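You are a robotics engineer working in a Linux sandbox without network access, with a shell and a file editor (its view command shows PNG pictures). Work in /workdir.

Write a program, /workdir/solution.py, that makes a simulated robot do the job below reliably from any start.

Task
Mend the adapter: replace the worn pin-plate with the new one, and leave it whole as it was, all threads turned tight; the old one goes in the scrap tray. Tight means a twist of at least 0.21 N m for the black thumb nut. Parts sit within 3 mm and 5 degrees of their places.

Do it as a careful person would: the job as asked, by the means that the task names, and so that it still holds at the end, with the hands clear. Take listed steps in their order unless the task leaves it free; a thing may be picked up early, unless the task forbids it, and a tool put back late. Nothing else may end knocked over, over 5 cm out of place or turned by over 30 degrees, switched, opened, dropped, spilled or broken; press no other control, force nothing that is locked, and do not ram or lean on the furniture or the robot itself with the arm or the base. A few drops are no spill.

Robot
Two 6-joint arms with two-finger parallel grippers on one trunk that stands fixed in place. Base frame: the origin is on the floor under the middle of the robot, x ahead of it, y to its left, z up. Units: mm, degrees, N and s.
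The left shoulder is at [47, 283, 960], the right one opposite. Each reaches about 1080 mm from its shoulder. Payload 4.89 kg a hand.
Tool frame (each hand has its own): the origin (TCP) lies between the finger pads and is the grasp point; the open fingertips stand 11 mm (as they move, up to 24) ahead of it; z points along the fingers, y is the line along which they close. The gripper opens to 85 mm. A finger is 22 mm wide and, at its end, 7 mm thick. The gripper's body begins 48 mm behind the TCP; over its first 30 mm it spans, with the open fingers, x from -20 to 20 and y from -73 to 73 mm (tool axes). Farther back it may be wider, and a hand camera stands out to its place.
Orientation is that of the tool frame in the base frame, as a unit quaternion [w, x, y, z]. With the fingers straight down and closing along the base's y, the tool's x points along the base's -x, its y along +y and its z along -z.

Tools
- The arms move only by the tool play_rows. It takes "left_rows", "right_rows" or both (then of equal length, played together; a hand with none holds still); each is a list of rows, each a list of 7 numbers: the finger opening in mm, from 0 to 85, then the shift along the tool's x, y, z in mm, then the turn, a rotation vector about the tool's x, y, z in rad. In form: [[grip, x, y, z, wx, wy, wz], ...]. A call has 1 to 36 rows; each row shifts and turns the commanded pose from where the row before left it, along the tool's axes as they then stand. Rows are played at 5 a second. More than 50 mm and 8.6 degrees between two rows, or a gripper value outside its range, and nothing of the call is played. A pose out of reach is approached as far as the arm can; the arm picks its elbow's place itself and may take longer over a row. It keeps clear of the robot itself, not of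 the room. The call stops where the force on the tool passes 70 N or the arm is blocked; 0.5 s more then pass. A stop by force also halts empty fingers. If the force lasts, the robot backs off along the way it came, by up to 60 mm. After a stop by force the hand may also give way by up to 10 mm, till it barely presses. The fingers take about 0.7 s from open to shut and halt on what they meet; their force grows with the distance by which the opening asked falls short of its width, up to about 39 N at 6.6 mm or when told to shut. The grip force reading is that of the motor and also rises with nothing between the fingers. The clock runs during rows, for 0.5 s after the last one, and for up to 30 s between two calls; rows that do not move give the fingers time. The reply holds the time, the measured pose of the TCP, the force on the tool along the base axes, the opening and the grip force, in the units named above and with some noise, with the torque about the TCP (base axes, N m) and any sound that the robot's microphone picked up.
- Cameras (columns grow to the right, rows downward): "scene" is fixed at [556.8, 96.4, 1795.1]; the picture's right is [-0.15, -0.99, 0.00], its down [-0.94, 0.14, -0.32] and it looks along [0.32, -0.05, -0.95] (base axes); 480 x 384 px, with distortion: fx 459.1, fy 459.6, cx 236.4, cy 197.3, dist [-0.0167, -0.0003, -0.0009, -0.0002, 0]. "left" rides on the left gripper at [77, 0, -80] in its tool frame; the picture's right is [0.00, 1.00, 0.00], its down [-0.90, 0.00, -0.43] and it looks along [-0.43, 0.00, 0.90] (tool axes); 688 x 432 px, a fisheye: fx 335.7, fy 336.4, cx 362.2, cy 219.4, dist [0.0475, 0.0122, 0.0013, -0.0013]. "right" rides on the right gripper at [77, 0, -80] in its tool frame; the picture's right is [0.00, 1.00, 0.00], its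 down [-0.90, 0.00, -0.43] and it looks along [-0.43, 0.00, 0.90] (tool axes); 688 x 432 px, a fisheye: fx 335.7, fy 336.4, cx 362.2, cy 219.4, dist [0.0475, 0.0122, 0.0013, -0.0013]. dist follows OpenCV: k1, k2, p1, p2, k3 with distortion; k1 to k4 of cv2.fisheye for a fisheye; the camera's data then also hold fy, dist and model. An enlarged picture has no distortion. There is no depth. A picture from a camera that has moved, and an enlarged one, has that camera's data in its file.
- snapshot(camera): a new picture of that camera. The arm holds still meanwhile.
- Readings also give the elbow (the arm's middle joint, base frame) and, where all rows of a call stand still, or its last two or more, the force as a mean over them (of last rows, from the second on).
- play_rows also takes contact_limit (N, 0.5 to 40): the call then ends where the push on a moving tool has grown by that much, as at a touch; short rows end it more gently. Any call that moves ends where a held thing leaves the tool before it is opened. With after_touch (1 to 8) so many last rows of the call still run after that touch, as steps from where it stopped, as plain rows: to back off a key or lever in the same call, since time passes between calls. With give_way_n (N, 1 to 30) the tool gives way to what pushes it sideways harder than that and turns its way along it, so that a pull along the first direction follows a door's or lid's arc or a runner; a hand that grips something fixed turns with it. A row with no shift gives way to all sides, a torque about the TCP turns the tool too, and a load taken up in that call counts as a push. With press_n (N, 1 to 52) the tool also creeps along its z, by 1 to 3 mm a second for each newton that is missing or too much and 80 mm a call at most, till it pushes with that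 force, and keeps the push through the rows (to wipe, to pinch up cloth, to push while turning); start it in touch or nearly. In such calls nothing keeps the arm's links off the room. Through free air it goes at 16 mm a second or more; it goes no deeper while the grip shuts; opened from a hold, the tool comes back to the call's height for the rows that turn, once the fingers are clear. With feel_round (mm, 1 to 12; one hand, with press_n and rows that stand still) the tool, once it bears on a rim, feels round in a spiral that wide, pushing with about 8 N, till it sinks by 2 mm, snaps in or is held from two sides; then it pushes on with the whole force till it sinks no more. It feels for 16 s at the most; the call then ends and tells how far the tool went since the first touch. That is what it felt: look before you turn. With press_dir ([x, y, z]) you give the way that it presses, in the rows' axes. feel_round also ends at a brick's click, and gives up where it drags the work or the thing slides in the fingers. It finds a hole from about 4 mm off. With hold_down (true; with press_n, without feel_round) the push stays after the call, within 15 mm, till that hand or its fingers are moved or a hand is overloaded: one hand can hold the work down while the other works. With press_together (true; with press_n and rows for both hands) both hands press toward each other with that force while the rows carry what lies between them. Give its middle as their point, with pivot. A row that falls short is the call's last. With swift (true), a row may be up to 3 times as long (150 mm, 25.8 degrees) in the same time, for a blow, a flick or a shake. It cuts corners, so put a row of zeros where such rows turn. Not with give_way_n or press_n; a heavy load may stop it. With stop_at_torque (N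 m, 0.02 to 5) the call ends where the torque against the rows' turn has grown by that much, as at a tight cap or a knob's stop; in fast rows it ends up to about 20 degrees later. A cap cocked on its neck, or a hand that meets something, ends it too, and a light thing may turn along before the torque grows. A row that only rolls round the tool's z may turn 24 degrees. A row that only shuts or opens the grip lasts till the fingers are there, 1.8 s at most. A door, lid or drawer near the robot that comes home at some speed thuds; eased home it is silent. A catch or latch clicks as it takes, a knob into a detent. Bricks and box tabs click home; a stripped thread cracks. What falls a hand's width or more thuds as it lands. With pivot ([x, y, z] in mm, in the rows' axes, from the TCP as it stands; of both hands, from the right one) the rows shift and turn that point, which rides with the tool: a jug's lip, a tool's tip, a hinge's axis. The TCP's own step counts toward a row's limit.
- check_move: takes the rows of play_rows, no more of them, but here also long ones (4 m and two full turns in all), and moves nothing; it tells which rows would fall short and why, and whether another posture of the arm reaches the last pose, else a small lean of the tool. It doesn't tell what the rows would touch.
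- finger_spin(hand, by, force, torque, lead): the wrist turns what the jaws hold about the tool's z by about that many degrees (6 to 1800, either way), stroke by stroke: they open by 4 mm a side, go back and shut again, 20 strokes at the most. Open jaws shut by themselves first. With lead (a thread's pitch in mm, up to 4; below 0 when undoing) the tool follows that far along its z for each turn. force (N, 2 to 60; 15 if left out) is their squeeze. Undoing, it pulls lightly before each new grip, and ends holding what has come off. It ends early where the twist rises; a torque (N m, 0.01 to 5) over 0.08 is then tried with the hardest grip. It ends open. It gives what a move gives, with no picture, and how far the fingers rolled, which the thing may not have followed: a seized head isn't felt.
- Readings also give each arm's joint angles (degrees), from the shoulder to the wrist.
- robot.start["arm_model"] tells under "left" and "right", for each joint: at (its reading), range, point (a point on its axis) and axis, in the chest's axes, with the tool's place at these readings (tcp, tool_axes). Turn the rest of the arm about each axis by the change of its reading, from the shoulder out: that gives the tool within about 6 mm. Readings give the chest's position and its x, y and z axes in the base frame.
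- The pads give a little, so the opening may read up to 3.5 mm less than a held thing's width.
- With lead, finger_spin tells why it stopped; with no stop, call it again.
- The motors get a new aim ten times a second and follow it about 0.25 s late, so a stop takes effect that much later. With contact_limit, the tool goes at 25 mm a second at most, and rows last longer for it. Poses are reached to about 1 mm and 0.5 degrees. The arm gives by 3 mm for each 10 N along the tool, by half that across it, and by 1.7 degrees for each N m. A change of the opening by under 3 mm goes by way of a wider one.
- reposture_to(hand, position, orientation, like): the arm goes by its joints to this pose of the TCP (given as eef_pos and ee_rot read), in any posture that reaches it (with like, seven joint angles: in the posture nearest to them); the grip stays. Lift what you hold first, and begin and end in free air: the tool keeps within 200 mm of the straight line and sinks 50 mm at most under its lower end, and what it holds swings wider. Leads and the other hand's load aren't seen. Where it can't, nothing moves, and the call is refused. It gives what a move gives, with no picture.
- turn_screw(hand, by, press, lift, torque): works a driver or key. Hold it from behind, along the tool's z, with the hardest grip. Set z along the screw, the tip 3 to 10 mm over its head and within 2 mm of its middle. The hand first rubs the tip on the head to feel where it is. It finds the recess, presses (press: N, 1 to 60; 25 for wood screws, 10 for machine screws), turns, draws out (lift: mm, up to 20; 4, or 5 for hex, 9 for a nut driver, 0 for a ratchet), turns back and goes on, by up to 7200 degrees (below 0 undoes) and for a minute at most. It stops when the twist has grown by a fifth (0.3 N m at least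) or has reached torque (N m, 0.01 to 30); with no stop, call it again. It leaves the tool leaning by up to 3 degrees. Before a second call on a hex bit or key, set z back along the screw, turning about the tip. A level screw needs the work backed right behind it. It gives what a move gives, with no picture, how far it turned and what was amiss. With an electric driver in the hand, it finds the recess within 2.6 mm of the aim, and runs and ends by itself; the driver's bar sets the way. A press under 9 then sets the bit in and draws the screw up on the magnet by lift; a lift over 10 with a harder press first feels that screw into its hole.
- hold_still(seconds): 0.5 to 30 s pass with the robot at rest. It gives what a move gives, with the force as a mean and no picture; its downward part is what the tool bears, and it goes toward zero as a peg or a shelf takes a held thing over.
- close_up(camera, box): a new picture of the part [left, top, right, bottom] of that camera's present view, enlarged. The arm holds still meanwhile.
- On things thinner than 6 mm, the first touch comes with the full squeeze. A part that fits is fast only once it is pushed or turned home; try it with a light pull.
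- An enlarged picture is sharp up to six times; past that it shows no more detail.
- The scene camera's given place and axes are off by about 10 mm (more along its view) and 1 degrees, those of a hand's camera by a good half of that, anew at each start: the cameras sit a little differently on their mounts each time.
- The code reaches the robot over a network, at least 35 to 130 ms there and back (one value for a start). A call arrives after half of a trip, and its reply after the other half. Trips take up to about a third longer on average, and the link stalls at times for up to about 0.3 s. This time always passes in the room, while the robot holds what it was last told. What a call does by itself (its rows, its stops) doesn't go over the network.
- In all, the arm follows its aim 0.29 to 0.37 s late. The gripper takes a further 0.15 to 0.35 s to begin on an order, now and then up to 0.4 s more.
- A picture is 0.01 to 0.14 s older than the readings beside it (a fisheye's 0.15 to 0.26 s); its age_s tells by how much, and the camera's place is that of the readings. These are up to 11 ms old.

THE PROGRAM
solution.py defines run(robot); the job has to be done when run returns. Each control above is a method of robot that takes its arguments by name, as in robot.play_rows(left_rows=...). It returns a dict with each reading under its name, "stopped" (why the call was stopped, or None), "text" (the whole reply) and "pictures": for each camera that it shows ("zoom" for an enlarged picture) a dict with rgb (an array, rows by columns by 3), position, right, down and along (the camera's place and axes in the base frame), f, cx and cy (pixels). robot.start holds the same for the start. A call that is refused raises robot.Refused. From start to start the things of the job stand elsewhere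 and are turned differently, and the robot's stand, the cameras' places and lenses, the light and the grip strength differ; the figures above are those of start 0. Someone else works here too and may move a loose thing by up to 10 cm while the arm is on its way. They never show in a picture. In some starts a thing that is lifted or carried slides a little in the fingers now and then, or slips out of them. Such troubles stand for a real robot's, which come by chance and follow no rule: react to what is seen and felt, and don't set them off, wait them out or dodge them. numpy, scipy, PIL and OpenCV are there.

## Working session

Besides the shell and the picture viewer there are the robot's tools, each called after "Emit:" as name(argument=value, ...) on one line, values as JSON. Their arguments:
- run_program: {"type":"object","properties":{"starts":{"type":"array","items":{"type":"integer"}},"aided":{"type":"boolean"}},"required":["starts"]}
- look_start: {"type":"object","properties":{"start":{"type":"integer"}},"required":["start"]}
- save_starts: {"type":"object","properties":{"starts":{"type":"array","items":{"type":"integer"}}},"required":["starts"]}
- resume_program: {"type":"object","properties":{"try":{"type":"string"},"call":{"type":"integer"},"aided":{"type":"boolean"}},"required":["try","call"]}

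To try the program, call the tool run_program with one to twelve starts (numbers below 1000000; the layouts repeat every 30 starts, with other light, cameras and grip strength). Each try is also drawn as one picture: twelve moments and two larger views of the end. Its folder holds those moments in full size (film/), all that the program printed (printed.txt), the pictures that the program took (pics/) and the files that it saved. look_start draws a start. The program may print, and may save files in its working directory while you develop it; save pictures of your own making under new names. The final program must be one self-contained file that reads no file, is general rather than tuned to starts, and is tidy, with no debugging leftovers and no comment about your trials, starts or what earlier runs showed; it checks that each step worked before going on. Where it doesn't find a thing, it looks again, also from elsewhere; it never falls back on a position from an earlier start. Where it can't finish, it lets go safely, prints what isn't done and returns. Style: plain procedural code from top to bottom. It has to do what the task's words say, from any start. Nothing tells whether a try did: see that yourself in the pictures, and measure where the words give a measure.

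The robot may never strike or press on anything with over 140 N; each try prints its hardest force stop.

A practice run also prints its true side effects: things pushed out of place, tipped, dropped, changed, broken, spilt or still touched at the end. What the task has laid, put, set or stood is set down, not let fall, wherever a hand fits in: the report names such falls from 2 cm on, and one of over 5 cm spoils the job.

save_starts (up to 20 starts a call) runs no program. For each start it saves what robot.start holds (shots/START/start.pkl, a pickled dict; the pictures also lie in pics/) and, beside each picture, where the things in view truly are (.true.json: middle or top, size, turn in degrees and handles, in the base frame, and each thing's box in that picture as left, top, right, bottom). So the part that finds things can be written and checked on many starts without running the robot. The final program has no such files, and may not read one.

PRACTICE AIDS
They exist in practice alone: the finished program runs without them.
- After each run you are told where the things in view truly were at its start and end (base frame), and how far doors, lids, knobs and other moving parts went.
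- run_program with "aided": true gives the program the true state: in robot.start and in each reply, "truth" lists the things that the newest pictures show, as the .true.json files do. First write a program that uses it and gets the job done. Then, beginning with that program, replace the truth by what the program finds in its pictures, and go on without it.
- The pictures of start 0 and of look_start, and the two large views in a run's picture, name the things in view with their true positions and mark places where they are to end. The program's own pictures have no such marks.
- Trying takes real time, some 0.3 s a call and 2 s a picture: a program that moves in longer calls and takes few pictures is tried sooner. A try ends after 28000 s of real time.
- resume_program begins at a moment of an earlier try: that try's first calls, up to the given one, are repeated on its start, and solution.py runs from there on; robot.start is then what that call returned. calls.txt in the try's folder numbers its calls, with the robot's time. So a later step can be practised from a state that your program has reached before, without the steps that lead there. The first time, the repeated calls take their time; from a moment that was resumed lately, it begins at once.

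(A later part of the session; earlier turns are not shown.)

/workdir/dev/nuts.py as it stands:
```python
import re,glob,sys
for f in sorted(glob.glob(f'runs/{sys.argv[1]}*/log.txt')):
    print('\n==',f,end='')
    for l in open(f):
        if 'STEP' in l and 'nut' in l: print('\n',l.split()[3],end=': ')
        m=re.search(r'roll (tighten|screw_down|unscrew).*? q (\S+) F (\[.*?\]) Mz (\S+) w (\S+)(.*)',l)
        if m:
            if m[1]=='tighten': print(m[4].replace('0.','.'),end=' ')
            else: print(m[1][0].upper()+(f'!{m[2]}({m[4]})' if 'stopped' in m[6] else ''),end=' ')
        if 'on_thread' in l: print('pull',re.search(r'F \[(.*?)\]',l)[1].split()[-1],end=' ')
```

```bash
cd /workdir && cat src/c_motion.py src/d_find.py
```

```text
# ---------------------------------------------------------------- moving

def call(control, **arguments):
    """Use one of the robot's controls and keep the readings that it gives."""
    try:
        reply = getattr(world['robot'], control)(**arguments)
    except world['robot'].Refused as refusal:
        raise Trouble(f'{control} was refused: {refusal}') from None
    world['read'].update(reply)
    return reply


def tool_of(hand):
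    turn = Rotation.from_quat(np.roll(world['read'][hand + '_ee_rot'], -1))
    return pose(world['read'][hand + '_eef_pos'], turn.as_rotvec(degrees=True))


def downward(position, yaw, lean=(0, 0, 0)):
    """The tool's pose with the fingers down and its x turned to yaw, then leant over."""
    return pose(position, lean) @ pose(turn=(0, 0, yaw)) @ pose(turn=(180, 0, 0))


def lean_of(tool):
    return 180 - tilt_of(tool)


def shoulder_of(hand):
    return np.add(world['read']['arm_model'][hand]['point'][0], world['read']['chest position'])


def arm_heading(hand, tool):
    """The direction in which the arm stretches out for this tool pose."""
    arm = world['read']['arm_model'][hand]
    aside = np.subtract(arm['tcp'], arm['point'][0]) @ arm['axis'][1]
    x, y, _ = apply(tool, (0, 0, -HAND_LENGTH)) - shoulder_of(hand)
    return np.degrees(np.arctan2(y, x) - np.arcsin(aside / np.hypot(x, y)))


def coordinates(hand, tool):
    """The position, yaw and lean of a tool pose. The yaw jumps only where the wrist can't go."""
    lean, outward = turn_between(-UP, tool[:3, 2]), arm_heading(hand, tool)
    return np.r_[tool[:3, 3], outward + (yaw_of(pose(turn=-lean) @ tool) - outward) % 360, lean]


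def line(hand, start, end, step=40):
    """The poses on the straight way from start (left out) to end, a row apart."""
    first, last = coordinates(hand, start), coordinates(hand, end)
    way = last - first
    count = int(max(norm(way[:3]) / step, (abs(way[3]) + norm(way[4:])) / 8)) + 1
    return [downward(c[:3], c[3], c[4:]) for c in np.linspace(first, last, count + 1)[1:]]


def route(hand, end):
    """The poses on a way to end that rises, passes over what stands near it, and comes down."""
    start, name = tool_of(hand), world['held'].get(hand)
    points = obstacles(name)
    load = corners_of(hand_solids(world['read'][hand + '_width']))
    if name:
        load = np.r_[load, points_of(name, inv(start) @ world['at'][name])]
    way = [start] + line(hand, start, end, 30)
    floors = [points[norm(points[:, :2] - tool[:2, 3], axis=1) < 115 + 4 * lean_of(tool), 2]
              .max(initial=world['bench'] + 30) + CLEAR for tool in way]
    heights = np.array([floor - (load @ tool[2, :3]).min() for floor, tool in zip(floors, way)])
    heights = np.minimum(np.maximum.accumulate(heights), np.maximum.accumulate(heights[::-1])[::-1])
    way = [raised(tool, max(0, height - tool[2, 3])) for height, tool in zip(heights, way)]
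    across = [tool for a, b in zip(way, way[1:]) for tool in line(hand, a, b)]
    return (line(hand, start, way[0], 25) + [way[0]] + across + [way[-1]]
            + line(hand, way[-1], end, 25))


def rows_for(hand, poses):
    steps = [inv(a) @ b for a, b in zip([tool_of(hand)] + poses, poses)]
    return [np.r_[world['grip'][hand], step[:3, 3], np.radians(turn_of(step))].round(6).tolist()
            for step in steps]


def has_room(hand, name, tool, width):
    """Whether the arm can take this pose at a thing, with the wrist and the open hand clear.

    The hand is not let lean out over the back of the bench, where unknown things stand.
    """
    across = pose(turn=(0, 0, arm_heading(hand, tool)))[:3, 1]
    wrist, inward = apply(tool, (0, 0, -HAND_LENGTH)), unit(np.cross(across, tool[:3, 2]))
    joints = wrist + WRIST_LINK * np.array([inward, inward + across, inward - across, (0, 0, 0)])
    return (norm(joints[0] - shoulder_of(hand)) < ARM_LENGTH
            and norm(turn_between(inward, tool[:3, 0])) < WRIST
            and wrist[0] < max(tool[0, 3], world['at']['base'][0, 3]) + 30
            and depth_round(name, joints) < -62
            and overlap(name, hand_solids(width + FINGER_PLAY), tool) < -0.5)


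def reaches(hand, end):
    """Whether the arm can go to this pose."""
    poses = line(hand, tool_of(hand), end)[::-5][::-1]
    return 'fall short' not in call('check_move', **{hand + '_rows': rows_for(hand, poses)})['text']


def grips(hand):
    """Whether the fingers stand as far apart as the thing that they went for is wide."""
    return -4 < world['read'][hand + '_width'] - world['width'][hand] < 2.5


def lose(name):
    """Note that a thing and its riders have to be searched for, from where they last were."""
    for thing in with_riders(name, np.eye(4)):
        world['lost'][thing] = world['at'].pop(thing)


def follow(hand, poses, **limits):
    """Move through these poses and come to rest. Returns whether one of the limits stopped it."""
    start, rows = tool_of(hand), rows_for(hand, poses + [poses[-1]] * 2)
    for first in range(0, len(rows), 36):
        stopped = call('play_rows', **{hand + '_rows': rows[first:first + 36]}, **limits)['stopped']
        if stopped:
            break
    if hand in world['held']:
        name = world['held'][hand]
        world['at'].update(with_riders(name, tool_of(hand) @ inv(start) @ world['at'][name]))
        if not grips(hand):
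            lose(world['held'].pop(hand))
            set_grip(hand, world['width'][hand] + FINGER_PLAY)
            raise Trouble(f'the {name} has slipped out of the fingers')
    if stopped and not limits:
        raise Trouble(f'the {hand} arm stopped: {stopped}')
    return bool(stopped)


def move(hand, end, step=40, **limits):
    return follow(hand, line(hand, tool_of(hand), end, step), **limits)


def travel(hand, end):
    follow(hand, route(hand, end))


def set_grip(hand, opening):
    world['grip'][hand] = opening
    follow(hand, [tool_of(hand)])


def align(hand, goal, within=0.45):
    """Nudge the tool till its readings agree with the goal; the joints have some play."""
    for _ in range(7):
        miss = inv(tool_of(hand)) @ goal
        if max(norm(miss[:3, 3] * [1, 1, 0.3]), norm(turn_of(miss) * [0.5, 0.5, 1])) < within:
            break
        move(hand, goal, 10)


def lower(hand, depth, step, force=3):
    """Go straight down by this depth, or till a touch. Returns whether there was one."""
    return move(hand, raised(tool_of(hand), -depth), step, contact_limit=force)


def roll(hand, angle, pitch=0.0, about=(0, 0, 0), **limits):
    """Turn round a line along the tool's z, following a thread of that pitch."""
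    axis = tool_of(hand) @ pose(about)
    turns = np.linspace(0, angle, int(abs(angle) / 23.9) + 2)[1:]
    return follow(hand, [axis @ pose((0, 0, pitch * turn / 360), (0, 0, turn)) @ inv(pose(about))
                         for turn in turns], **limits)


def wrist_of(hand):
    """How far the wrist is rolled from its middle, in the sense that tightens."""
    arm = world['read']['arm_model'][hand]
    sense = np.sign(np.dot(arm['axis'][-1], arm['tool_axes'][2]))
    return sense * world['read'][hand + '_joint angles'][-1]
# ---------------------------------------------------------------- finding things

def view_from(hand, picture):
    return dict(picture, hand=hand, tool=tool_of(hand),
                fingers=finger_solids(world['read'][hand + '_width']),
                smooth=cv2.GaussianBlur(picture['rgb'].astype(np.float32) / 120, (0, 0), 0.9))


def close_view(hand, name):
    """An enlarged picture of the place where a thing is thought to be."""
    lens = dict(world['lens'][hand], hand=hand, tool=tool_of(hand))
    size = np.array(lens['rgb'].shape[1::-1])
    pixels = np.clip(project(lens, points_of(name, world['at'][name])), 0, size)
    half = size.min() / 2
    middle = np.clip((pixels.min(0) + pixels.max(0)) / 2, half, size - half)
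    box = np.r_[middle - half, middle + half].round().astype(int).tolist()
    return view_from(hand, call('close_up', camera=hand, box=box)['pictures']['zoom'])


def wide_view(hand):
    """A whole picture from the hand. It also renews the map of where the bench is bare."""
    view = view_from(hand, call('snapshot', camera=hand)['pictures'][hand])
    if hand not in world['gain']:
        above_fingers = view['smooth'][:len(view['smooth']) * 2 // 3]
        world['gain'][hand] = np.float32(BENCH_COLOUR) / np.median(above_fingers, axis=(0, 1))
    shades, seen = flatten(view, world['bench'], world['at'])
    world['bare'][seen] = coloured(shades, ['bench'])[seen]
    return view


def shades_of(hand, picture):
    """Hue, saturation and brightness of a picture from this hand."""
    shades = cv2.cvtColor(picture * world['gain'][hand], cv2.COLOR_RGB2HSV)
    shades[..., 0] = (shades[..., 0] + 60) % 360 - 60
    return shades


def flatten(view, height, scene):
    """The picture laid out on the map at this height, and where it shows nothing of the scene."""
    eye = camera_of(view)[:3, 3]
    rays = np.dstack([MAP, np.full(MAP.shape[:2], height)]).reshape(-1, 3) - eye
    points = eye + rays * (eye[2] - world['bench']) / (eye[2] - height)
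    pixels = project(view, points).reshape(MAP.shape).astype(np.float32)
    seen = unit(rays)[:, 2] < -0.4
    seen[seen] = in_sight(view, points[seen], scene)
    flat = cv2.remap(view['smooth'], pixels, None, cv2.INTER_LINEAR)
    return shades_of(view['hand'], flat), seen.reshape(MAP.shape[:2])


def coloured(shades, colours):
    return np.any([cv2.inRange(shades, *np.float32(COLOURS[colour])) for colour in colours], axis=0)


def gaps_round(name, turned):
    """For the cells round a thing's middle, how far each lies from the thing, turned so."""
    outline = (points_of(name, turned @ pose(-middle_of(name)))[:, :2] / CELL).round()
    half = int(np.abs(outline).max() + 55 / CELL)
    outside = np.ones((2 * half + 1, 2 * half + 1), np.uint8)
    cv2.fillConvexPoly(outside, cv2.convexHull(outline.astype(np.int32) + half), 0)
    return cv2.distanceTransform(outside, cv2.DIST_L2, 5) * CELL


def sightings(view, name):
    """Rough poses at which the picture has a patch of the thing's colour and shape."""
    middle = middle_of(name)
    height = world['bench'] + middle[2]
    shades, seen = flatten(view, height, others_than(name))
    patches = np.float32(coloured(shades, THINGS[name]['colours']) & seen)
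    ground = np.float32(np.where(seen, coloured(shades, ['bench']), 0.5)) - patches
    turns = [pose(turn=(0, 0, yaw)) for yaw in range(0, 180, 180 if name in NUTS else 5)]
    scores = []
    for turned in turns:
        gaps = gaps_round(name, turned)
        inner, ring = np.float32(gaps == 0), np.float32((gaps > 4) & (gaps < 15 + middle[2]))
        scores.append(cv2.filter2D(patches, -1, inner / inner.sum()) ** 2
                      * (1 + cv2.filter2D(ground, -1, ring / ring.sum())))
    scores, found = np.array(scores), []
    while scores.max() > 0.2 and len(found) < 4:
        turn, row, column = np.unravel_index(scores.argmax(), scores.shape)
        found.append(pose((*MAP[row, column], height)) @ turns[turn] @ pose(-middle))
        scores[:, norm(MAP - MAP[row, column], axis=2) < 30 + 2 * middle[2]] = 0
    return found


def adopt(view, guesses, shift, angle):
    """Note the best of the guesses, slid and turned to fit the view. Returns whether it fits."""
    quality, fit = best_fit(view, guesses, (shift, shift, 0, 0, 0, angle))
    if quality > GOOD_FIT:
        world['at'].update(fit)
    return quality > GOOD_FIT


def spot(view, name):
    """Look in a whole picture for a thing that stands on the bench. Returns whether it is there."""
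    before = world['at'].get(name, np.eye(4))
    guesses = [with_riders(name, at @ pose(turn=(0, 0, 180 * (at[:3, 0] @ before[:3, 0] < 0))))
               for at in sightings(view, name)]
    return adopt(view, guesses, 15, 8)


def confirm(hand, name):
    """Measure a thing that should lie where it was last seen. Returns whether it does."""
    either_way = name not in NUTS + ('base', 'bridge', 'scrap tray') and not is_mounted(name)
    guesses = [with_riders(name, world['at'][name] @ pose(turn=(0, 0, yaw)))
               for yaw in ((0, 180) if either_way else (0,))]
    return adopt(close_view(hand, name), guesses, 8, 5)


def lookouts(hand):
    return [downward((x, y, world['bench'] + 290), 180) for x, y in LOOKOUTS[hand]]


def find(hand, name):
    """Locate a thing: where it was last seen, else anywhere in sight, else from elsewhere."""
    known = name in world['at']
    if known and confirm(hand, name):
        return
    if not known or lies_flat(name):
        for lookout in [tool_of(hand)] * known + lookouts(hand):
            travel(hand, lookout)
            if spot(wide_view(hand), name):
                return
    if known and 'holds' in THINGS[name]:
        lose(name)
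    raise Trouble(f'the {name} is not to be seen')


def is_still_there(hand, name):
    """Locate a thing anew. Returns whether it is as near to the hand as it was thought to be."""
    before = inv(tool_of(hand)) @ world['at'][name]
    find(hand, name)
    return agree(before, inv(tool_of(hand)) @ world['at'][name], 8, 15)


def hover(hand, names, place):
    """Go to the tool pose that place() gives, till a look at these things bears it out."""
    for _ in range(5):
        travel(hand, place())
        if all(is_still_there(hand, name) for name in names):
            return
    raise Trouble(f'the hand does not get over the {names[-1]}')


def calibrate(hand, names):
    """Find these things, stacked as one, and measure the camera's mount on views all round them."""
    def stack(at):
        return {name: at @ pose(np.subtract(THINGS[name]['seat'], THINGS[first]['seat']))
                for name in names}

    first, given, play = names[0], world['mount'][hand], (6, 6, 6, 1, 1, 1)
    for lookout in lookouts(hand) * 2:
        travel(hand, lookout)
        view = wide_view(hand)
        quality, fit = best_fit(view, map(stack, sightings(view, first)), (15, 15, 6, 0, 0, 8))
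        if quality < GOOD_FIT - 0.2:
            continue
        at = raised(fit[first], world['bench'] - fit[first][2, 3])
        world['at'].update(stack(at))
        wide, close = [view], []
        for yaw, lean in ((90, 0), (180, 0), (180, 30), (270, 0)):
            middle = np.mean([place[:3, 3] for place in stack(at).values()], axis=0)
            travel(hand, downward(middle, yaw) @ pose(turn=(0, -lean, 0)) @ pose((0, 0, -124)))
            wide.append(view_from(hand, call('snapshot', camera=hand)['pictures'][hand]))
            at = fit_edges(wide, stack(at), (20, 20, 0, 0, 0, 5), (40, 24, 16, 8, 4), play)[first]
            world['at'].update(stack(at))
            close.append(close_view(hand, first))
        fit = max(stack(at), stack(at @ pose(turn=(0, 0, 180))), key=lambda way: support(close, way))
        fit = fit_edges(close, fit, (20, 20, 3 * (hand == WORKER), 0, 0, 10), (6, 4, 3, 2), play)
        if min(support([view], fit) for view in close) > GOOD_FIT:
            world['at'].update(fit)
            world['bench'] = fit[first][2, 3]
            return
        world['mount'][hand] = given
    raise Trouble(f'the {first} is not to be seen')


def free_cells(name, turned, hands, margin):
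    """Where the thing, turned so, has this much bare bench round it and these hands reach it."""
    taken = cv2.morphologyEx(np.float32(~world['bare']), cv2.MORPH_OPEN, np.ones((3, 3)))
    for other, at in others_than(name).items():
        cells = ((points_of(other, at)[:, :2] - MAP[0, 0]) / CELL).round().astype(np.int32)
        cv2.fillConvexPoly(taken, cv2.convexHull(cells), 1)
    free = cv2.filter2D(taken, -1, np.float32(gaps_round(name, turned) < margin)) < 5
    for hand in hands:
        free &= norm(MAP - shoulder_of(hand)[:2], axis=2) < 865
    return free


# ---------------------------------------------------------------- finding what has fallen

def colour_gaps(view, name):
    """How far each pixel is from one of the thing's colours. Known things may hide it."""
    shades = shades_of(view['hand'], view['smooth'])
    foreign = ~coloured(shades, THINGS[name]['colours'])
    limit = np.full(foreign.shape, 200.0)
    for other, at in world['at'].items():
        outline = cv2.convexHull(project(view, points_of(other, at)).astype(np.int32))
        covered = cv2.fillConvexPoly(np.zeros(foreign.shape), outline, 1) > 0
        foreign |= covered & coloured(shades, THINGS[other]['colours'][:1])
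        limit[covered] = 8
    return np.minimum(cv2.distanceTransform(np.uint8(foreign), cv2.DIST_L2, 5), limit)


def colour_fits(views, name, place):
    """Poses near the place at which the thing, lying any way, has its colours in all views."""
    centred = pose(-middle_of(name))
    points = apply(centred, points_on(THINGS[name]['body']))[::5] * 0.95
    gaps = [colour_gaps(view, name) for view in views]

    def misses(values):
        placed = apply(pose(values[:3], values[3:]), points)
        return np.concatenate([
            map_coordinates(gap, project(view, placed).T[::-1], order=1, mode='nearest')
            for view, gap in zip(views, gaps)] + [np.maximum(world['bench'] - placed[:, 2], 0)])

    random, count = np.random.default_rng(0), 12000
    starts = np.c_[random.normal(place, 60, (count, 2)),
                   random.triangular(5, 5, POST_TOP, count) + world['bench'],
                   Rotation.from_quat(random.normal(size=(count, 4))).as_rotvec(degrees=True)]
    best_in_cell = {}
    for start in sorted(starts, key=lambda start: np.minimum(misses(start), 40).sum()):
        best_in_cell.setdefault(tuple(start[:2] // 16), start)
    results = [least_squares(misses, start, loss='cauchy', f_scale=3, max_nfev=25).x
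               for start in islice(best_in_cell.values(), 40)]
    return [pose(result[:3], result[3:]) @ centred for result in results]


def levelled(name, at):
    """The pose with the thing exactly on one of its sides, if it is nearly so."""
    nearest = max(np.r_[at[:3, :3].T, -at[:3, :3].T], key=lambda axis: axis[2])
    middle = apply(at, middle_of(name))
    level = pose(middle, turn_between(nearest, UP)) @ pose(-middle) @ at
    return level if np.abs(points_of(name, level) - points_of(name, at)).max() < 2.5 else at


def examine(hand, name, place):
    """Look at a place from several sides for a thing that may lie any way, also on the adapter."""
    def refined(at):
        return fit_edges(views, {name: at}, (10,) * 6, (16, 10, 6, 4, 3, 2))[name]

    def merit(at):
        """The support of a pose, less if it floats, sinks into something or is another thing's."""
        unrest = np.clip(abs(depth_round(name, points_of(name, at))) - 1.5, 0, 4)
        taken = depth_round(name, apply(at @ pivot, [(0, 0, 0)])) > 4.5
        tumble = tilt_of(at) + norm(turn_of(inv(world['lost'][name]) @ at))
        return support(views, {name: at}) - 0.05 * unrest - taken - tumble / 6000

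    views, pivot = [], pose(THINGS[name]['holds'][-1][0][2, 3] * UP)
    world['grip'][hand] = 85
    for offset in ((-30, 0), (-40, 120), (-140, 0), (-40, -120)):
        x, y = np.minimum(place, (world['at']['base'][0, 3] + 40, np.inf)) + offset
        tool = downward((x, y, world['bench'] + 170), 180)
        if reaches(hand, tool):
            travel(hand, tool)
            views.append(wide_view(hand))
    if len(views) < 2:
        return False
    guesses = colour_fits(views, name, place)
    guesses += [raised(seat_of(name), height) for height in np.arange(0, THINGS[name]['entry'], 7)]
    at = max(map(refined, guesses), key=merit)
    at = max((refined(at @ pivot @ pose(turn=(0, 0, yaw)) @ pose(turn=(over, 0, 0)) @ inv(pivot))
              for yaw, over in product((0, 180), (0, 90, 180, 270))), key=merit)
    if merit(at) < GOOD_FIT:
        return False
    world['at'][name] = levelled(name, at)
    return True


def search(hand, name):
    """Find a lost thing: under where it was last, else wherever something looks like it."""
    def places():
        yield world['lost'][name][:2, 3]
        for lookout in lookouts(hand):
            travel(hand, lookout)
            yield from (at[:2, 3] for at in sightings(wide_view(hand), name)[:2])

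    if not any(examine(hand, name, place) for place in places()):
        raise Trouble(f'the {name} is nowhere to be seen')
    del world['lost'][name]
```

```bash
cd /workdir && cat src/e_handle.py src/f_job.py
```

```text
# ---------------------------------------------------------------- choosing grips

def stands_free(name, held, width, up):
    """Whether the hand, at this pose on a thing, stays above what the thing stands on."""
    hand = apply(held, corners_of(hand_solids(width)))
    return (hand @ up).min() > (corners_of(solids_of(name)) @ up).min() + 1.3


def way_up(name, held, width):
    """The thing's direction that is up when it is set down with this grip: upright, else on end."""
    along = unit(np.cross(held[:3, 1], UP)) if name in NUTS else np.array([1.0, 0.0, 0.0])
    slant = THINGS[name].get('slant', 0) * UP
    return next((up for up in (UP, unit(slant + along), unit(slant - along))
                 if stands_free(name, held, width, up) and held[:3, 2] @ up < -0.4), None)


def grips_on(name, at):
    """All tool poses on a thing that come from above, each with its width and its drawback."""
    holds = THINGS[name]['holds']
    if name in NUTS:
        level = np.degrees(np.arctan2(at[2, 1], at[2, 0] + 1e-3))
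        holds = [(holds[0][0] @ pose(turn=(0, 0, level + yaw)), holds[0][1])
                 for yaw in range(0, 180, 30)]
    for (box, size), swing, yaw in product(holds, range(0, 360, 15), (0, 180)):
        length, width, height = size
        turned = pose(turn=(0, swing, 0)) @ pose(turn=(0, 0, yaw))
        if lean_of(at @ box @ turned) > 62:
            continue
        face = np.array(list(product(np.linspace(-10, 10, 6) * (length > 0), [0],
                                     np.linspace(-0.45, 0.45, 10) * height)))
        for aside, depth in product((0, 4, -4, 8, -8), (7, 4, 3, 2, 0)):
            on_box = turned @ pose((aside, 0, depth - fingertip(width)))
            x, _, z = apply(inv(on_box), face).T
            missed = np.mean((np.abs(x) > 11) | (z > fingertip(width)))
            for shift in (0, 20, -20, 40, -40, 58, -58):
                if abs(shift) <= length / 2 and missed < 0.72:
                    yield (box @ pose((shift, 0, 0)) @ on_box, width,
                           200 * missed + abs(shift) + abs(aside) - depth)


def ranked_grips(name, at):
    """The grips after which a thing at this pose can be set down; first square over its middle."""
    choices = []
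    for held, width, drawback in grips_on(name, at):
        up = way_up(name, held, width) if stands_free(name, held, width, at[2, :3]) else None
        if up is not None:
            leans = lean_of(at @ held) ** 2 + norm(turn_between(-up, held[:3, 2])) ** 2
            wrist = abs(yaw_of(at @ held) % 360 - 170)
            choices.append((drawback + leans / 12 + 900 * (1 - up[2]) + wrist / 20, held, width))
    return [choice[1:] for choice in sorted(choices, key=lambda choice: choice[0])]


def best_grip(hand, name):
    """The tool's pose on a thing, and the width there, that is best as room and reach allow."""
    at = world['at'][name]
    for held, width in ranked_grips(name, at):
        if (has_room(hand, name, at @ held, width)
                and reaches(hand, raised(at @ held, HOVER if is_mounted(name) else 50))):
            return held, width
    raise Trouble(f'the fingers cannot get at the {name}')


# ---------------------------------------------------------------- taking and placing

def close_on(hand, name):
    set_grip(hand, 0)
    if not grips(hand):
        release(hand)
        lose(name)
        raise Trouble(f'the fingers have missed the {name}')


def release(hand):
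    """Open the fingers and draw them up."""
    world['held'].pop(hand, None)
    set_grip(hand, world['width'][hand] + FINGER_PLAY)
    move(hand, raised(tool_of(hand), HOVER), 10)


def reach_round(hand, name):
    """Bring the open fingers down on both sides of a thing."""
    held = None

    def over_it():
        nonlocal held
        held, world['width'][hand] = best_grip(hand, name)
        world['grip'][hand] = world['width'][hand] + FINGER_PLAY
        return raised(world['at'][name] @ held, max(HOVER, THINGS[name]['entry'] * is_mounted(name)))

    hover(hand, [carrier_of(name)] * is_mounted(name) + [name], over_it)
    grip = world['at'][name] @ held
    align(hand, raised(grip, HOVER - 5), 1.2)
    if move(hand, grip, 3, contact_limit=4) and not agree(tool_of(hand), grip, 2.5, 3):
        release(hand)
        lose(name)
        raise Trouble(f'the fingers have met something over the {name}')
    align(hand, grip, 0.6)


def lift_off(hand, name):
    """Draw the held thing gently up till it is clear of the posts."""
    rise = THINGS[name]['entry'] + 3 - height_over(name, seat_of(name))
    if rise > 0 and lower(hand, -rise, 5, 8):
        lower(hand, height_over(name, seat_of(name)), 2, 12)
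        release(hand)
        lose(name)
        raise Trouble(f'the {name} has stuck on the posts')


def take(hand, name):
    """Grip a thing and lift it off the adapter; a nut on its thread is turned off first."""
    reach_round(hand, name)
    on_adapter = is_mounted(name) or depth_in(solids_of(name), world['at'][name],
                                              points_of('base', world['at']['base'])) > -3
    if is_mounted(name) and name in NUTS:
        unscrew(hand, name)
    else:
        close_on(hand, name)
    world['held'][hand] = name
    if on_adapter:
        lift_off(hand, name)


def hold_of(hand):
    """The tool's pose on the thing that it holds."""
    return inv(world['at'][world['held'][hand]]) @ tool_of(hand)


def measure_held(hand):
    """See how the held thing sits in the fingers, where it may slide. Returns whether it shows."""
    name, view = world['held'][hand], close_view(hand, world['held'][hand])
    at = world['at'][name]
    freedom = (6, 1, 1, 0, 0, 0) if name in NUTS else (6, 1, 3, 0.3, 3, 1.5)
    quality, fit = best_fit(view, [with_riders(name, at)], freedom)
    if quality < GOOD_FIT + 0.15 * (name not in NUTS):
        pads = tool_of(hand) @ pose((0, 0, fingertip(world['width'][hand]) - 5))
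        guesses = [with_riders(name, pads @ pose((slide, 0, sag), (0, swing, 0)) @ inv(pads) @ at)
                   for slide, sag, swing in product((0, 8, -8), (0, 5), (0, 10, -10, 25, -25))]
        quality, fit = best_fit(view, guesses, (6, 1, 3, 0.3, 8, freedom[5]))
    if quality > GOOD_FIT:
        world['at'].update(fit)
    return quality > GOOD_FIT


def is_held_square(hand):
    """Whether the fingers hold the thing deep enough, from above and near its middle."""
    name, held = world['held'][hand], hold_of(hand)
    tip = apply(inv(THINGS[name]['holds'][0][0]) @ held, (0, 0, fingertip(world['width'][hand])))
    return lean_of(held) < 8 and tip[2] < 2.5 and norm(tip[:2]) < (1.8 if name in NUTS else 25)


def set_down(hand, place):
    """Lower the held thing onto a place till it bears, and let go."""
    name = world['held'][hand]
    move(hand, raised(place, height_over(name, place)) @ hold_of(hand), 10)
    if not lower(hand, height_over(name, place) - 9, 4):
        lower(hand, 20, 1)
    height = height_over(name, place)
    if height > 15:
        wide_view(hand)
        raise Trouble(f'the {name} has met something on its way down')
    release(hand)
    world['at'].update(with_riders(name, place))
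    if abs(height) > 3:
        lose(name)


def parking_place(hand, hands, margin):
    """A cell of the map with room to set the held thing down and take it again, and its pose."""
    name, held, width = world['held'][hand], hold_of(hand), world['width'][hand]
    near = world['at']['base'][:2, 3] + ((-150, -150) if HELPER in hands else (-130, 150))
    up = way_up(name, held @ pose((0, 0, -3)), width)
    stood = pose(turn=turn_between(UP if up is None else up, UP)) @ pose(-middle_of(name))
    stood = raised(stood, -points_of(name, stood)[:, 2].min())
    closing = (stood @ held)[:3, 1]
    for heading in (0, 180, 90, 45, 135):
        turned = pose(turn=(0, 0, heading - np.degrees(np.arctan2(closing[1], closing[0])))) @ stood
        free = free_cells(name, turned, hands, margin + 30 * (tilt_of(stood) > 45))
        later = [grip for grip in ranked_grips(name, turned)[:10] if way_up(name, *grip) is UP]
        for cell in np.argwhere(free)[np.argsort(norm(MAP[free] - near, axis=1))][:6000:100]:
            place = pose((*MAP[tuple(cell)], world['bench'] + 2)) @ turned
            if has_room(hand, name, place @ held, width) and any(
                    has_room(hand, name, place @ grip, wide) for grip, wide in later):
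                return tuple(cell), turned
    return None, None


def park(hand, name, hands=()):
    """Set the held thing down on bare bench near the adapter, within reach of these hands too."""
    hands = (hand, *hands)
    for margin, lookout in zip((50, 50, 42, 35, 25), cycle(lookouts(hand))):
        cell, turned = parking_place(hand, hands, margin)
        if cell is None:
            travel(hand, lookout)
            wide_view(hand)
            continue
        place = pose((*MAP[cell], world['bench'])) @ turned
        travel(hand, raised(place, 40) @ hold_of(hand))
        measure_held(hand)
        wide_view(hand)
        if free_cells(name, turned, hands, margin - 20)[cell]:
            set_down(hand, place)
            return
    raise Trouble(f'there is no room on the bench for the {name}')


def pass_on(hand, name):
    """Lay the held thing where the other hand can take it."""
    park(hand, name, [HELPER])


def is_passed_on(name):
    return lies_flat(name) and norm((world['at'][name][:3, 3] - shoulder_of(HELPER))[:2]) < 870


def scrap(hand, name):
    """Lay the held thing on the floor of the scrap tray."""
    def place():
        ways = [world['at']['scrap tray'] @ pose(TRAY_FLOOR * UP, yaw * UP) for yaw in (0, 180)]
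        return max(ways, key=lambda way: way[:3, 0] @ world['at'][name][:3, 0])

    if lean_of(hold_of(hand)) > 8 or abs(hold_of(hand)[0, 3]) > 45:
        park(hand, name)
        return
    hover(hand, ['scrap tray'], lambda: raised(place(), 42) @ hold_of(hand))
    measure_held(hand)
    set_down(hand, place())
    move(hand, raised(tool_of(hand), 80))
    if name in world['at'] and not confirm(hand, name):
        lose(name)


def is_scrapped(name):
    x, y, z = apply(inv(world['at']['scrap tray']), points_of(name, world['at'][name])).T
    return np.abs(x).max() < 99 and np.abs(y).max() < 59 and z.min() < TRAY_FLOOR + 3


def over_seat(name, height):
    """The pose of a part this far over its seat; a nut keeps the yaw that it has."""
    seat = raised(seat_of(name), height)
    return pose(seat[:3, 3], (0, 0, yaw_of(world['at'][name]))) if name in NUTS else seat


def slide_on(hand, name, bearing):
    """Lower the held part over the posts till it bears less than this high over its seat.

    Where it catches on a tip or a shoulder, it is tried again a little to the side.
    """
    asides = np.r_[np.zeros((2, 2)), 0.8 * circle(4), 1.5 * circle(5)]
    height, misses = THINGS[name]['entry'] + 2.5, 0
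    for _ in range(20):
        if misses == len(asides) or not measure_held(hand) or not is_held_square(hand):
            break
        align(hand, pose((*asides[misses], 0)) @ over_seat(name, height) @ hold_of(hand))
        lower(hand, height - bearing + 7, 1)
        reached = height_over(name, seat_of(name))
        if reached < bearing:
            return True
        misses = misses + 1 if reached > height - 6 else 0
        height = reached + 2.5
        move(hand, raised(tool_of(hand), 2.5))
    return False


def fit(hand, name):
    """Put the held part in its place on the adapter, or else lay it aside for a new grip."""
    if is_held_square(hand):
        hover(hand, [carrier_of(name)],
              lambda: over_seat(name, THINGS[name]['entry'] + CLEAR) @ hold_of(hand))
        if name in NUTS:
            roll(hand, -WRIST - wrist_of(hand))
        if slide_on(hand, name, THREAD + 2 if name in NUTS else 3):
            if name in NUTS:
                screw_down(hand, name)
            release(hand)
            world['at'].update(with_riders(name, over_seat(name, 0)))
            if not confirm(hand, name) or not is_seated(name):
                lose(name)
            return
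        print(f'The {name} has not gone on; it is gripped anew.')
        lift_off(hand, name)
    park(hand, name)


def is_fitted(name):
    return is_seated(name) and (name not in NUTS or name in world['tight'])


# ---------------------------------------------------------------- the nuts

def new_stroke(hand, name, wrist, height):
    """Let go of a nut that is this far up its thread, roll the wrist to there and grip anew."""
    width = world['width'][hand]
    world['at'][name] = raised(seat_of(name), height)
    set_grip(hand, width + FINGER_PLAY)
    roll(hand, wrist - wrist_of(hand))
    middle = apply(world['at'][name], (0, 0, 3.5 + fingertip(width)))
    move(hand, downward(middle, yaw_of(tool_of(hand))))
    close_on(hand, name)


def on_thread(hand):
    """Whether the gripped nut resists a light pull."""
    move(hand, raised(tool_of(hand), 3))
    pull = -world['read'][hand + '_ft_force'][2]
    if pull > 2:
        move(hand, raised(tool_of(hand), -3))
    return pull > 2


def unscrew(hand, name):
    """Turn a nut off its thread, stroke by stroke, and keep it in the fingers."""
    height = np.clip(height_over(name, seat_of(name)), 0, THREAD)
    world['tight'].discard(name)
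    for _ in range(14):
        new_stroke(hand, name, WRIST, height)
        if roll(hand, -2 * WRIST, PITCH, stop_at_torque=0.8):
            break
        height = min(height + PITCH * 2 * WRIST / 360, THREAD)
        if height == THREAD and not on_thread(hand):
            depth = 3.5 + fingertip(world['width'][hand])
            world['at'][name] = tool_of(hand) @ pose((0, 0, depth), (180, 0, 0))
            return
    release(hand)
    raise Trouble(f'the {name} does not come off')


def screw_down(hand, name):
    """Start the held nut on its thread, run it down and turn it tight."""
    height, middle = THREAD, inv(hold_of(hand))[:3, 3]
    for stroke in range(14):
        start = wrist_of(hand)
        stopped = roll(hand, WRIST - start, PITCH, middle * (stroke == 0), stop_at_torque=0.12)
        height = max(height - PITCH * (wrist_of(hand) - start) / 360, 0)
        if stroke == 0:
            if not on_thread(hand):
                raise Trouble(f'the {name} has not caught its thread')
            del world['held'][hand]
        if stopped and height < 2.5 and tighten(hand, name):
            world['tight'].add(name)
            return
        new_stroke(hand, name, -WRIST, height)
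    release(hand)
    raise Trouble(f'the {name} does not get tight')


def tighten(hand, name):
    """Turn a nut that has come down on, in small steps. Returns whether it is tight."""
    if wrist_of(hand) > WRIST - 90:
        new_stroke(hand, name, 0, 0)
    twists = [0.0] * 3
    while len(twists) < 21 and np.mean(twists[-4:]) < TWIST_AIM:
        roll(hand, 5, PITCH)
        twists.append(world['read'][hand + '_moment'][2])
    print(f'The {name} takes {np.mean(twists[-4:]):.2f} N m.')
    return np.mean(twists[-4:]) > TWIST_ENOUGH
# ---------------------------------------------------------------- the job

def begin(robot):
    world.update(robot=robot, read=dict(robot.start), lens=robot.start['pictures'], gain={},
                 mount={}, grip={WORKER: 85, HELPER: 85}, width={}, held={}, at={}, lost={},
                 tight=set(), bench=BENCH_GUESS, bare=np.zeros(MAP.shape[:2], bool))
    for hand in (WORKER, HELPER):
        camera = np.eye(4)
        camera[:3] = np.transpose([world['lens'][hand][key]
                                   for key in ('right', 'down', 'along', 'position')])
        mount = inv(tool_of(hand)) @ camera
        world['mount'][hand] = pose(mount[:3, 3], turn_of(mount))


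def rest(hand):
    travel(hand, downward(RESTS[hand], 180))


def survey():
    """Find the adapter and the new pin-plate, and see where the bench is bare."""
    rest(HELPER)
    calibrate(WORKER, AS_FOUND)
    travel(WORKER, lookouts(WORKER)[1])
    spot(wide_view(WORKER), 'scrap tray')
    find(WORKER, 'new pin-plate')


def bring(hand, name, put, is_done):
    """Take a thing and put it in the given way; after a mishap, go on from where things are."""
    for _ in range(14):
        try:
            for thing in list(world['lost']):
                search(hand, thing)
            if hand not in world['held']:
                if name != 'board' and not is_seated('board') and not lies_flat('board'):
                    bring(hand, 'board', park, lies_flat)
                if is_done(name):
                    return
                take(hand, name)
            put(hand, name)
        except Trouble as trouble:
            print(f'Trying again: {trouble}.')
    raise Trouble(f'the {name} could not be put in place')


def inspect():
    """Look the adapter over: every part has to be on its seat."""
    hover(WORKER, ['base'], lambda: downward(apply(world['at']['base'], (0, 0, 190)), 180))
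    for name in MENDED[1:]:
        if not is_fitted(name):
            raise Trouble(f'the {name} is not in its place')
    rest(WORKER)


def clear_away():
    """Have the other hand take the worn plate to the scrap tray."""
    calibrate(HELPER, ['worn pin-plate'])
    find(HELPER, 'scrap tray')
    bring(HELPER, 'worn pin-plate', scrap, is_scrapped)
    rest(HELPER)


def give_up(hand):
    """Set down whatever the hand holds, let go and withdraw."""
    with suppress(Trouble):
        if hand in world['held']:
            park(hand, world['held'][hand])
    with suppress(Trouble):
        if hand in world['held']:
            lower(hand, tool_of(hand)[2, 3] - world['bench'], 3)
        if world['grip'][hand] == 0:
            release(hand)
        rest(hand)


def run(robot):
    steps = [('find the adapter and the new pin-plate', survey)]
    steps += [(f'take off the {name}', bring, WORKER, name, park, lies_flat)
              for name in NUTS + ('bridge', 'guide plate')]
    steps += [('take off the worn pin-plate', bring, WORKER, 'worn pin-plate', pass_on, is_passed_on)]
    steps += [(f'fit the {name}', bring, WORKER, name, fit, is_fitted) for name in MENDED[1:]]
    steps += [('check the adapter', inspect),
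              ('put the worn pin-plate in the scrap tray', clear_away)]
    begin(robot)
    for index, (_, step, *arguments) in enumerate(steps):
        try:
            step(*arguments)
        except Trouble as trouble:
            give_up(WORKER)
            give_up(HELPER)
            print(f'Stopped: {trouble}. Not done:', '; '.join(left[0] for left in steps[index:]))
            return
    print('The adapter is mended and tight, and the worn pin-plate is in the scrap tray.')
```

```bash
cd /workdir && cat dev/lg.sh; cat dev/build.py; ls dev; cat dev/hook.py 2>/dev/null
```

```text
#!/bin/bash
# lg.sh run step [grep]
awk "/STEP $2 /{p=1;print;next} /STEP/{p=0} p" runs/$1/log.txt | sed 's/  */ /g; s/stopped in row \([0-9]*\) ([a-z]* hand): the force on.*/TOUCH\1/; s/stopped in row \([0-9]*\) ([a-z]* hand): the torque.*/TORQUE\1/; s/ move / /; s/,//g' | grep -E "${3:-.}" | cut -c1-${4:-170}
"""build.py [final] | [until N] | [rundir step [until]]"""
import os,sys,glob,base64,zlib,re
src=''.join(open(f).read().rstrip()+'\n\n\n' for f in sorted(glob.glob('src/*.py'))).rstrip()+'\n'
a=sys.argv[1:]
if a[:1]!=['final']:
    st,fr,un,calls='',0,99,0
    if a[:1]==['until']: un=int(a[1])
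    elif a:
        fr=int(a[1]); un=int(a[2]) if len(a)>2 else 99
        st=base64.b64encode(zlib.compress(open(f'{a[0]}/state{fr:02d}.pkl','rb').read())).decode()
        calls=[int(l.split()[0]) for l in open(a[0]+'/log.txt') if f'STEP {fr} ' in l][0]; print('resume at call',calls)
    src+=f'\n_STATE={st!r}\n_FROM={fr}\n_UNTIL={un}\n_CALLS={calls}\n_DROPS={os.environ.get("DROPS","{}")}\n'+open('dev/hook.py').read()
open('solution.py','w').write(src); compile(src,'solution.py','exec')
print(len(src.split('\n')),'lines')
base.py
base2.py
build.py
collect.py
cols.py
hook.py
lg.sh
m1.png
m2.png
m3.png
meas.py
meas2.py
mont.py
mount0.pkl
mounts.pkl
mp.py
nuts.py
off.py
summ.py
t1.py
t2.py
t3.py
t4.py
t5.py
t6.py
t7.py
t8.py


# ======== development hook
import pickle as _pk, time as _tm, base64 as _b64, zlib as _zl, sys as _sys
np.set_printoptions(suppress=True, precision=2, linewidth=200)
_G = dict(n=0, pic=0, step=0, t0=_tm.time(), truth={}, log=[], depth=0)
def _log(*a):
    with open('log.txt', 'a') as f: print('%4d %6.1f' % (_G['n'], world.get('read', {}).get('time', 0)), *a, file=f)
def _show(T): return np.r_[T[:3, 3], turn_of(T @ pose(turn=(0, 0, -yaw_of(T))))[:2], yaw_of(T)].round(2)
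_print = print
def print(*a, **k):
    _print(*a, **k)
    if 'file' not in k: _log('PRINT', *a)
_call = call
def call(control, **k):
    r = _call(control, **k); _G['n'] += 1
    for t in r.get('truth', []):
        if 'centre' in t: _G['truth'].setdefault(t['name'], [])
    if 'truth' in r: _G['last'] = r['truth']
    if control in ('play_rows', 'hold_still'):
        h = 'right' if 'right_rows' in k else 'left'
        extra = [l for l in r['text'].split('\n') if not l.startswith(('left', 'right', 'chest', 'time'))]
        _log('  ', _sys._getframe(2).f_code.co_name, _sys._getframe(3).f_code.co_name, h[0], len(k.get(h + '_rows', [])), r[h + '_eef_pos'], coordinates(h, tool_of(h))[3:6].round(1), 'q', r[h + '_joint angles'][6], 'F', r[h + '_ft_force'], 'Mz', r[h + '_moment'][2], 'w', r[h + '_width'], *[e[:150] for e in extra])
    if control == 'check_move' and 'fall short' in r['text']: _log('   check:', r['text'][:100])
    return r
def _overlay(view, guess, tag):
    im = cv2.convertScaleAbs(view['rgb'][..., ::-1].copy(), alpha=1.2)
    if guess:
        for v, P, n, e, f in match_edges([view], list(guess), {**world['at'], **guess}, 2):
            for (x, y), ok in zip(project(v, P), f): cv2.circle(im, (int(x * 16), int(y * 16)), 20, (0, 255, 0) if ok else (255, 0, 255), -1, cv2.LINE_AA, 4)
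    cv2.putText(im, tag, (5, 25), 0, 0.7, (0, 255, 255), 2)
    return im
_TN = {'base': 'adapter base', 'worn pin-plate': 'worn pin-plate', 'new pin-plate': 'pin-plate', 'guide plate': 'white guide plate', 'board': 'green reference board', 'bridge': 'red hold-down bridge', 'first nut': 'black thumb nut', 'second nut': 'black thumb nut', 'scrap tray': 'scrap tray'}
_best = best_fit
def best_fit(view, guesses, freedom, *a, **k):
    guesses = list(guesses); q, fit_ = _best(view, guesses, freedom, *a, **k); _G['pic'] += 1
    who = _sys._getframe(1).f_code.co_name; name = next(iter(fit_), '-'); tag = '%03d %s %s %.2f' % (_G['pic'], who, name, q)
    tr = [(t['centre'], t['yaw'], t['tilt']) for t in _G.get('last', []) if t['name'] == _TN.get(name) and 'centre' in t]
    _log('FIT', tag, len(guesses), _show(fit_[name]) if fit_ else '', 'd', _show(inv(guesses[0][name]) @ fit_[name]) if fit_ else '', *tr)
    cv2.imwrite('f%03d.jpg' % _G['pic'], _overlay(view, fit_, tag))
    v = {k: x for k, x in view.items() if k not in ('smooth', 'fingers', 'rgb')}; v['png'] = cv2.imencode('.png', view['rgb'])[1]; v['width'] = world['read'][view['hand'] + '_width']
    _pk.dump(dict(view=v, guesses=guesses, freedom=freedom, world=_state(False), truth=_G.get('last')), open('f%03d.pkl' % _G['pic'], 'wb'))
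    return q, fit_
def _pack(view):
    v = {k: x for k, x in view.items() if k not in ('smooth', 'fingers', 'rgb')}; v['png'] = cv2.imencode('.png', view['rgb'])[1]; v['width'] = world['read'][view['hand'] + '_width']; return v
_colour_fits = colour_fits
def colour_fits(views, name, place):
    _G['views'] = views; _G['pic'] += 1
    _pk.dump(dict(views=[_pack(v) for v in views], name=name, place=place, world=_state(False), truth=_G.get('last')), open('x%03d.pkl' % _G['pic'], 'wb'))
    return _colour_fits(views, name, place)
_examine = examine
def examine(hand, name, place):
    _G['views'] = []; t0 = _tm.time(); ok = _examine(hand, name, place)
    g = {name: world['at'][name]} if ok else {}
    tr = [(t['centre'], t['yaw'], t['tilt']) for t in _G.get('last', []) if t['name'] == _TN.get(name) and 'centre' in t]
    _log('EXAMINE %03d' % _G['pic'], name, place, ok, *((apply(g[name], middle_of(name)), 'yaw %.0f tilt %.0f q %.2f' % (yaw_of(g[name]), tilt_of(g[name]), support(_G['views'], g))) if ok else ()), *tr, '%.0fs' % (_tm.time() - t0))
    if _G['views']: cv2.imwrite('x%03d.jpg' % _G['pic'], np.hstack([_overlay(v, g, name) for v in _G['views'][:2]]))
    return ok
_take = take
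def take(hand, name):
    _take(hand, name)
    key = (_G['step'], name)
    if _G['step'] in _DROPS and key not in _G.setdefault('dropped', set()) and name != 'board':
        _G['dropped'].add(key); rng = np.random.default_rng(int(abs(tool_of(hand)[:3, 3]).sum() * 10))
        d = _DROPS[_G['step']]; d = d[rng.integers(len(d))]; T = tool_of(hand)
        _log('DROP', d)
        travel(hand, downward(world['at']['base'][:3, 3] + d[:3], coordinates(hand, T)[3] if d[3] is None else d[3]) @ pose(turn=(d[4], d[5], 0)))
        set_grip(hand, 85)
def _state(full=True):
    s = {k: v for k, v in world.items() if k not in ('robot', 'read', 'lens') and (full or k != 'bare')}
    if full:
        s['lens'] = {h: dict(p, rgb=np.zeros_like(p['rgb'])) for h, p in world['lens'].items()}
        s['read'] = {k: v for k, v in world['read'].items() if k != 'pictures'}
    return s
def _step(f):
    def g(*a, **k):
        if _G['depth']: return f(*a, **k)
        _G['step'] += 1
        if _G['step'] < _FROM: return
        if _G['step'] > _UNTIL: raise SystemExit
        _log('STEP', _G['step'], f.__name__, *[x for x in a if isinstance(x, str)], 'wall %.0f' % (_tm.time() - _G['t0']))
        _pk.dump(_state(), open('state%02d.pkl' % _G['step'], 'wb'))
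        _G['depth'] += 1
        try: return f(*a, **k)
        finally: _G['depth'] -= 1
    return g
for _n in ('survey', 'bring', 'inspect', 'clear_away'):
    if _n in globals(): globals()[_n] = _step(globals()[_n])
_begin = begin
def begin(robot):
    if not _STATE: return _begin(robot)
    world.update(_pk.loads(_zl.decompress(_b64.b64decode(_STATE))), robot=robot); world['read'].update(robot.start); _G['n'] = _CALLS
_run = run
def run(robot):
    try: _run(robot)
    except SystemExit: pass
    _log('END wall %.0f' % (_tm.time() - _G['t0']))
```

```bash
cd /workdir && ls runs | tail -20; cat runs/012_start5/printed.txt; cat runs/012_start11/printed.txt; cat runs/012_start1/printed.txt; cat runs/012_start20/printed.txt; python dev/nuts.py 012
```

```text
009_start2
009_start3
009_start4
009_start9
010_start10
010_start14
010_start17
010_start25
011_start16
011_start18
011_start3
011_start4
012_start1
012_start11
012_start16
012_start18
012_start20
012_start3
012_start4
012_start5
The second nut takes 0.39 N m.
Trying again: the first nut has not caught its thread.
The first nut has not gone on; it is gripped anew.
Trying again: the first nut has slipped out of the fingers.
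Trying again: the first nut is not to be seen.
Trying again: the first nut has slipped out of the fingers.
Trying again: the fingers cannot get at the first nut.
Trying again: the fingers cannot get at the first nut.
Trying again: the fingers cannot get at the first nut.
Trying again: the fingers cannot get at the first nut.
Trying again: the fingers cannot get at the first nut.
Trying again: the fingers cannot get at the first nut.
Trying again: the fingers cannot get at the first nut.
Trying again: the fingers cannot get at the first nut.
Trying again: the fingers cannot get at the first nut.
Trying again: the fingers cannot get at the first nut.
Stopped: the first nut could not be put in place. Not done: fit the first nut; check the adapter; put the worn pin-plate in the scrap tray
Trying again: the second nut has not caught its thread.
The second nut takes 0.41 N m.
The first nut takes 0.41 N m.
The adapter is mended and tight, and the worn pin-plate is in the scrap tray.
The new pin-plate has not gone on; it is gripped anew.
The second nut takes 0.40 N m.
The first nut takes 0.34 N m.
The adapter is mended and tight, and the worn pin-plate is in the scrap tray.
Trying again: the guide plate has slipped out of the fingers.
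The second nut takes 0.38 N m.
The first nut takes 0.40 N m.
The adapter is mended and tight, and the worn pin-plate is in the scrap tray.

== runs/012_start1/log.txt
 2: U U U U U U U pull -0.3 
 3: U U U U U U U pull -0.8 
 11: S pull -5.1 pull -0.1 S S S S S S!1.4(-0.12) .02 -.01 .07 .09 .12 .19 .23 .49 .43 .46 
 12: S pull -13.3 pull -7.4 S S S S S S!-7.0(-0.04) .09 .03 .12 .12 .17 .3 .21 .28 .4 .48 
== runs/012_start11/log.txt
 2: U U U U U U U pull -0.5 
 3: U U U U U U U pull 0.2 
 11: S pull -0.7 S pull -4.8 pull -0.5 S S S S S S!2.5(-0.08) .08 .11 .09 .15 .15 .12 .33 .31 .46 .55 
 12: S pull -5.1 pull 1.6 S S S S S S!-4.3(-0.22) .08 .26 .47 .31 .59 
== runs/012_start16/log.txt
 2: U U U U U U U pull 0.6 
 3: U U U U U U U pull -0.8 
 11: S pull -4.4 pull -1.5 S S S S S S!-0.1(-0.02) .1 .08 .21 .17 .21 .12 .31 .29 .42 .46 
 12: S pull -7.8 pull -2.6 S S S S S S!-3.0(-0.2) .24 .22 .32 .33 .38 .48 
== runs/012_start18/log.txt
 2: U U U U U U U pull -0.4 
 3: U U U U U U U pull 0.6 
 11: S pull -8.7 pull -1.6 S S S S S S!4.5(-0.1) .1 .15 .17 .15 .09 .13 .22 .31 .46 .43 
 12: S pull -6.9 pull -1.6 S S S S S S!-3.3(-0.22) .13 .18 .37 .32 .57 
== runs/012_start20/log.txt
 2: U U U U U U U pull -0.4 
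 3: U U U U U U U pull -0.7 
 11: S pull -6.8 pull -1.3 S S S S S S S!129.9(-0.13) .15 .24 .27 .34 .42 .48 
 12: S pull -5.7 pull 0.0 S S S S S S!-7.8(0.01) .08 .05 .16 .04 .09 .26 .19 .28 .33 .52 .45 
== runs/012_start3/log.txt
 2: U U U U U U U pull -0.5 
 3: U U U U U U U pull -0.5 
 11: S pull -5.2 pull -0.2 S S S S S S!2.1(-0.12) .16 .18 .21 .18 .37 .45 .49 
 12: S pull -5.3 pull 1.3 S S S S S S!-4.7(-0.2) .09 .24 .36 .36 .37 .53 
== runs/012_start4/log.txt
 2: U U U U U U U pull -0.4 
 3: U U U U U U U pull -0.1 
 11: S pull -7.1 pull -5.2 S S S S S S!6.9(-0.07) .11 .17 .02 .3 .17 .18 .06 .26 .35 .41 .51 
 12: S pull -8.4 pull 0.5 S S S S S S!-3.7(-0.22) .25 .19 .37 .32 .42 .51 
== runs/012_start5/log.txt
 2: U U U U U U U pull -0.1 
 3: U U U U U U U pull -0.9 
 11: S pull -5.4 pull -1.1 S S S S S S!3.2(-0.05) .06 .07 .12 .16 .18 .23 .31 .35 .4 .5 
 12: S pull -0.6 
```

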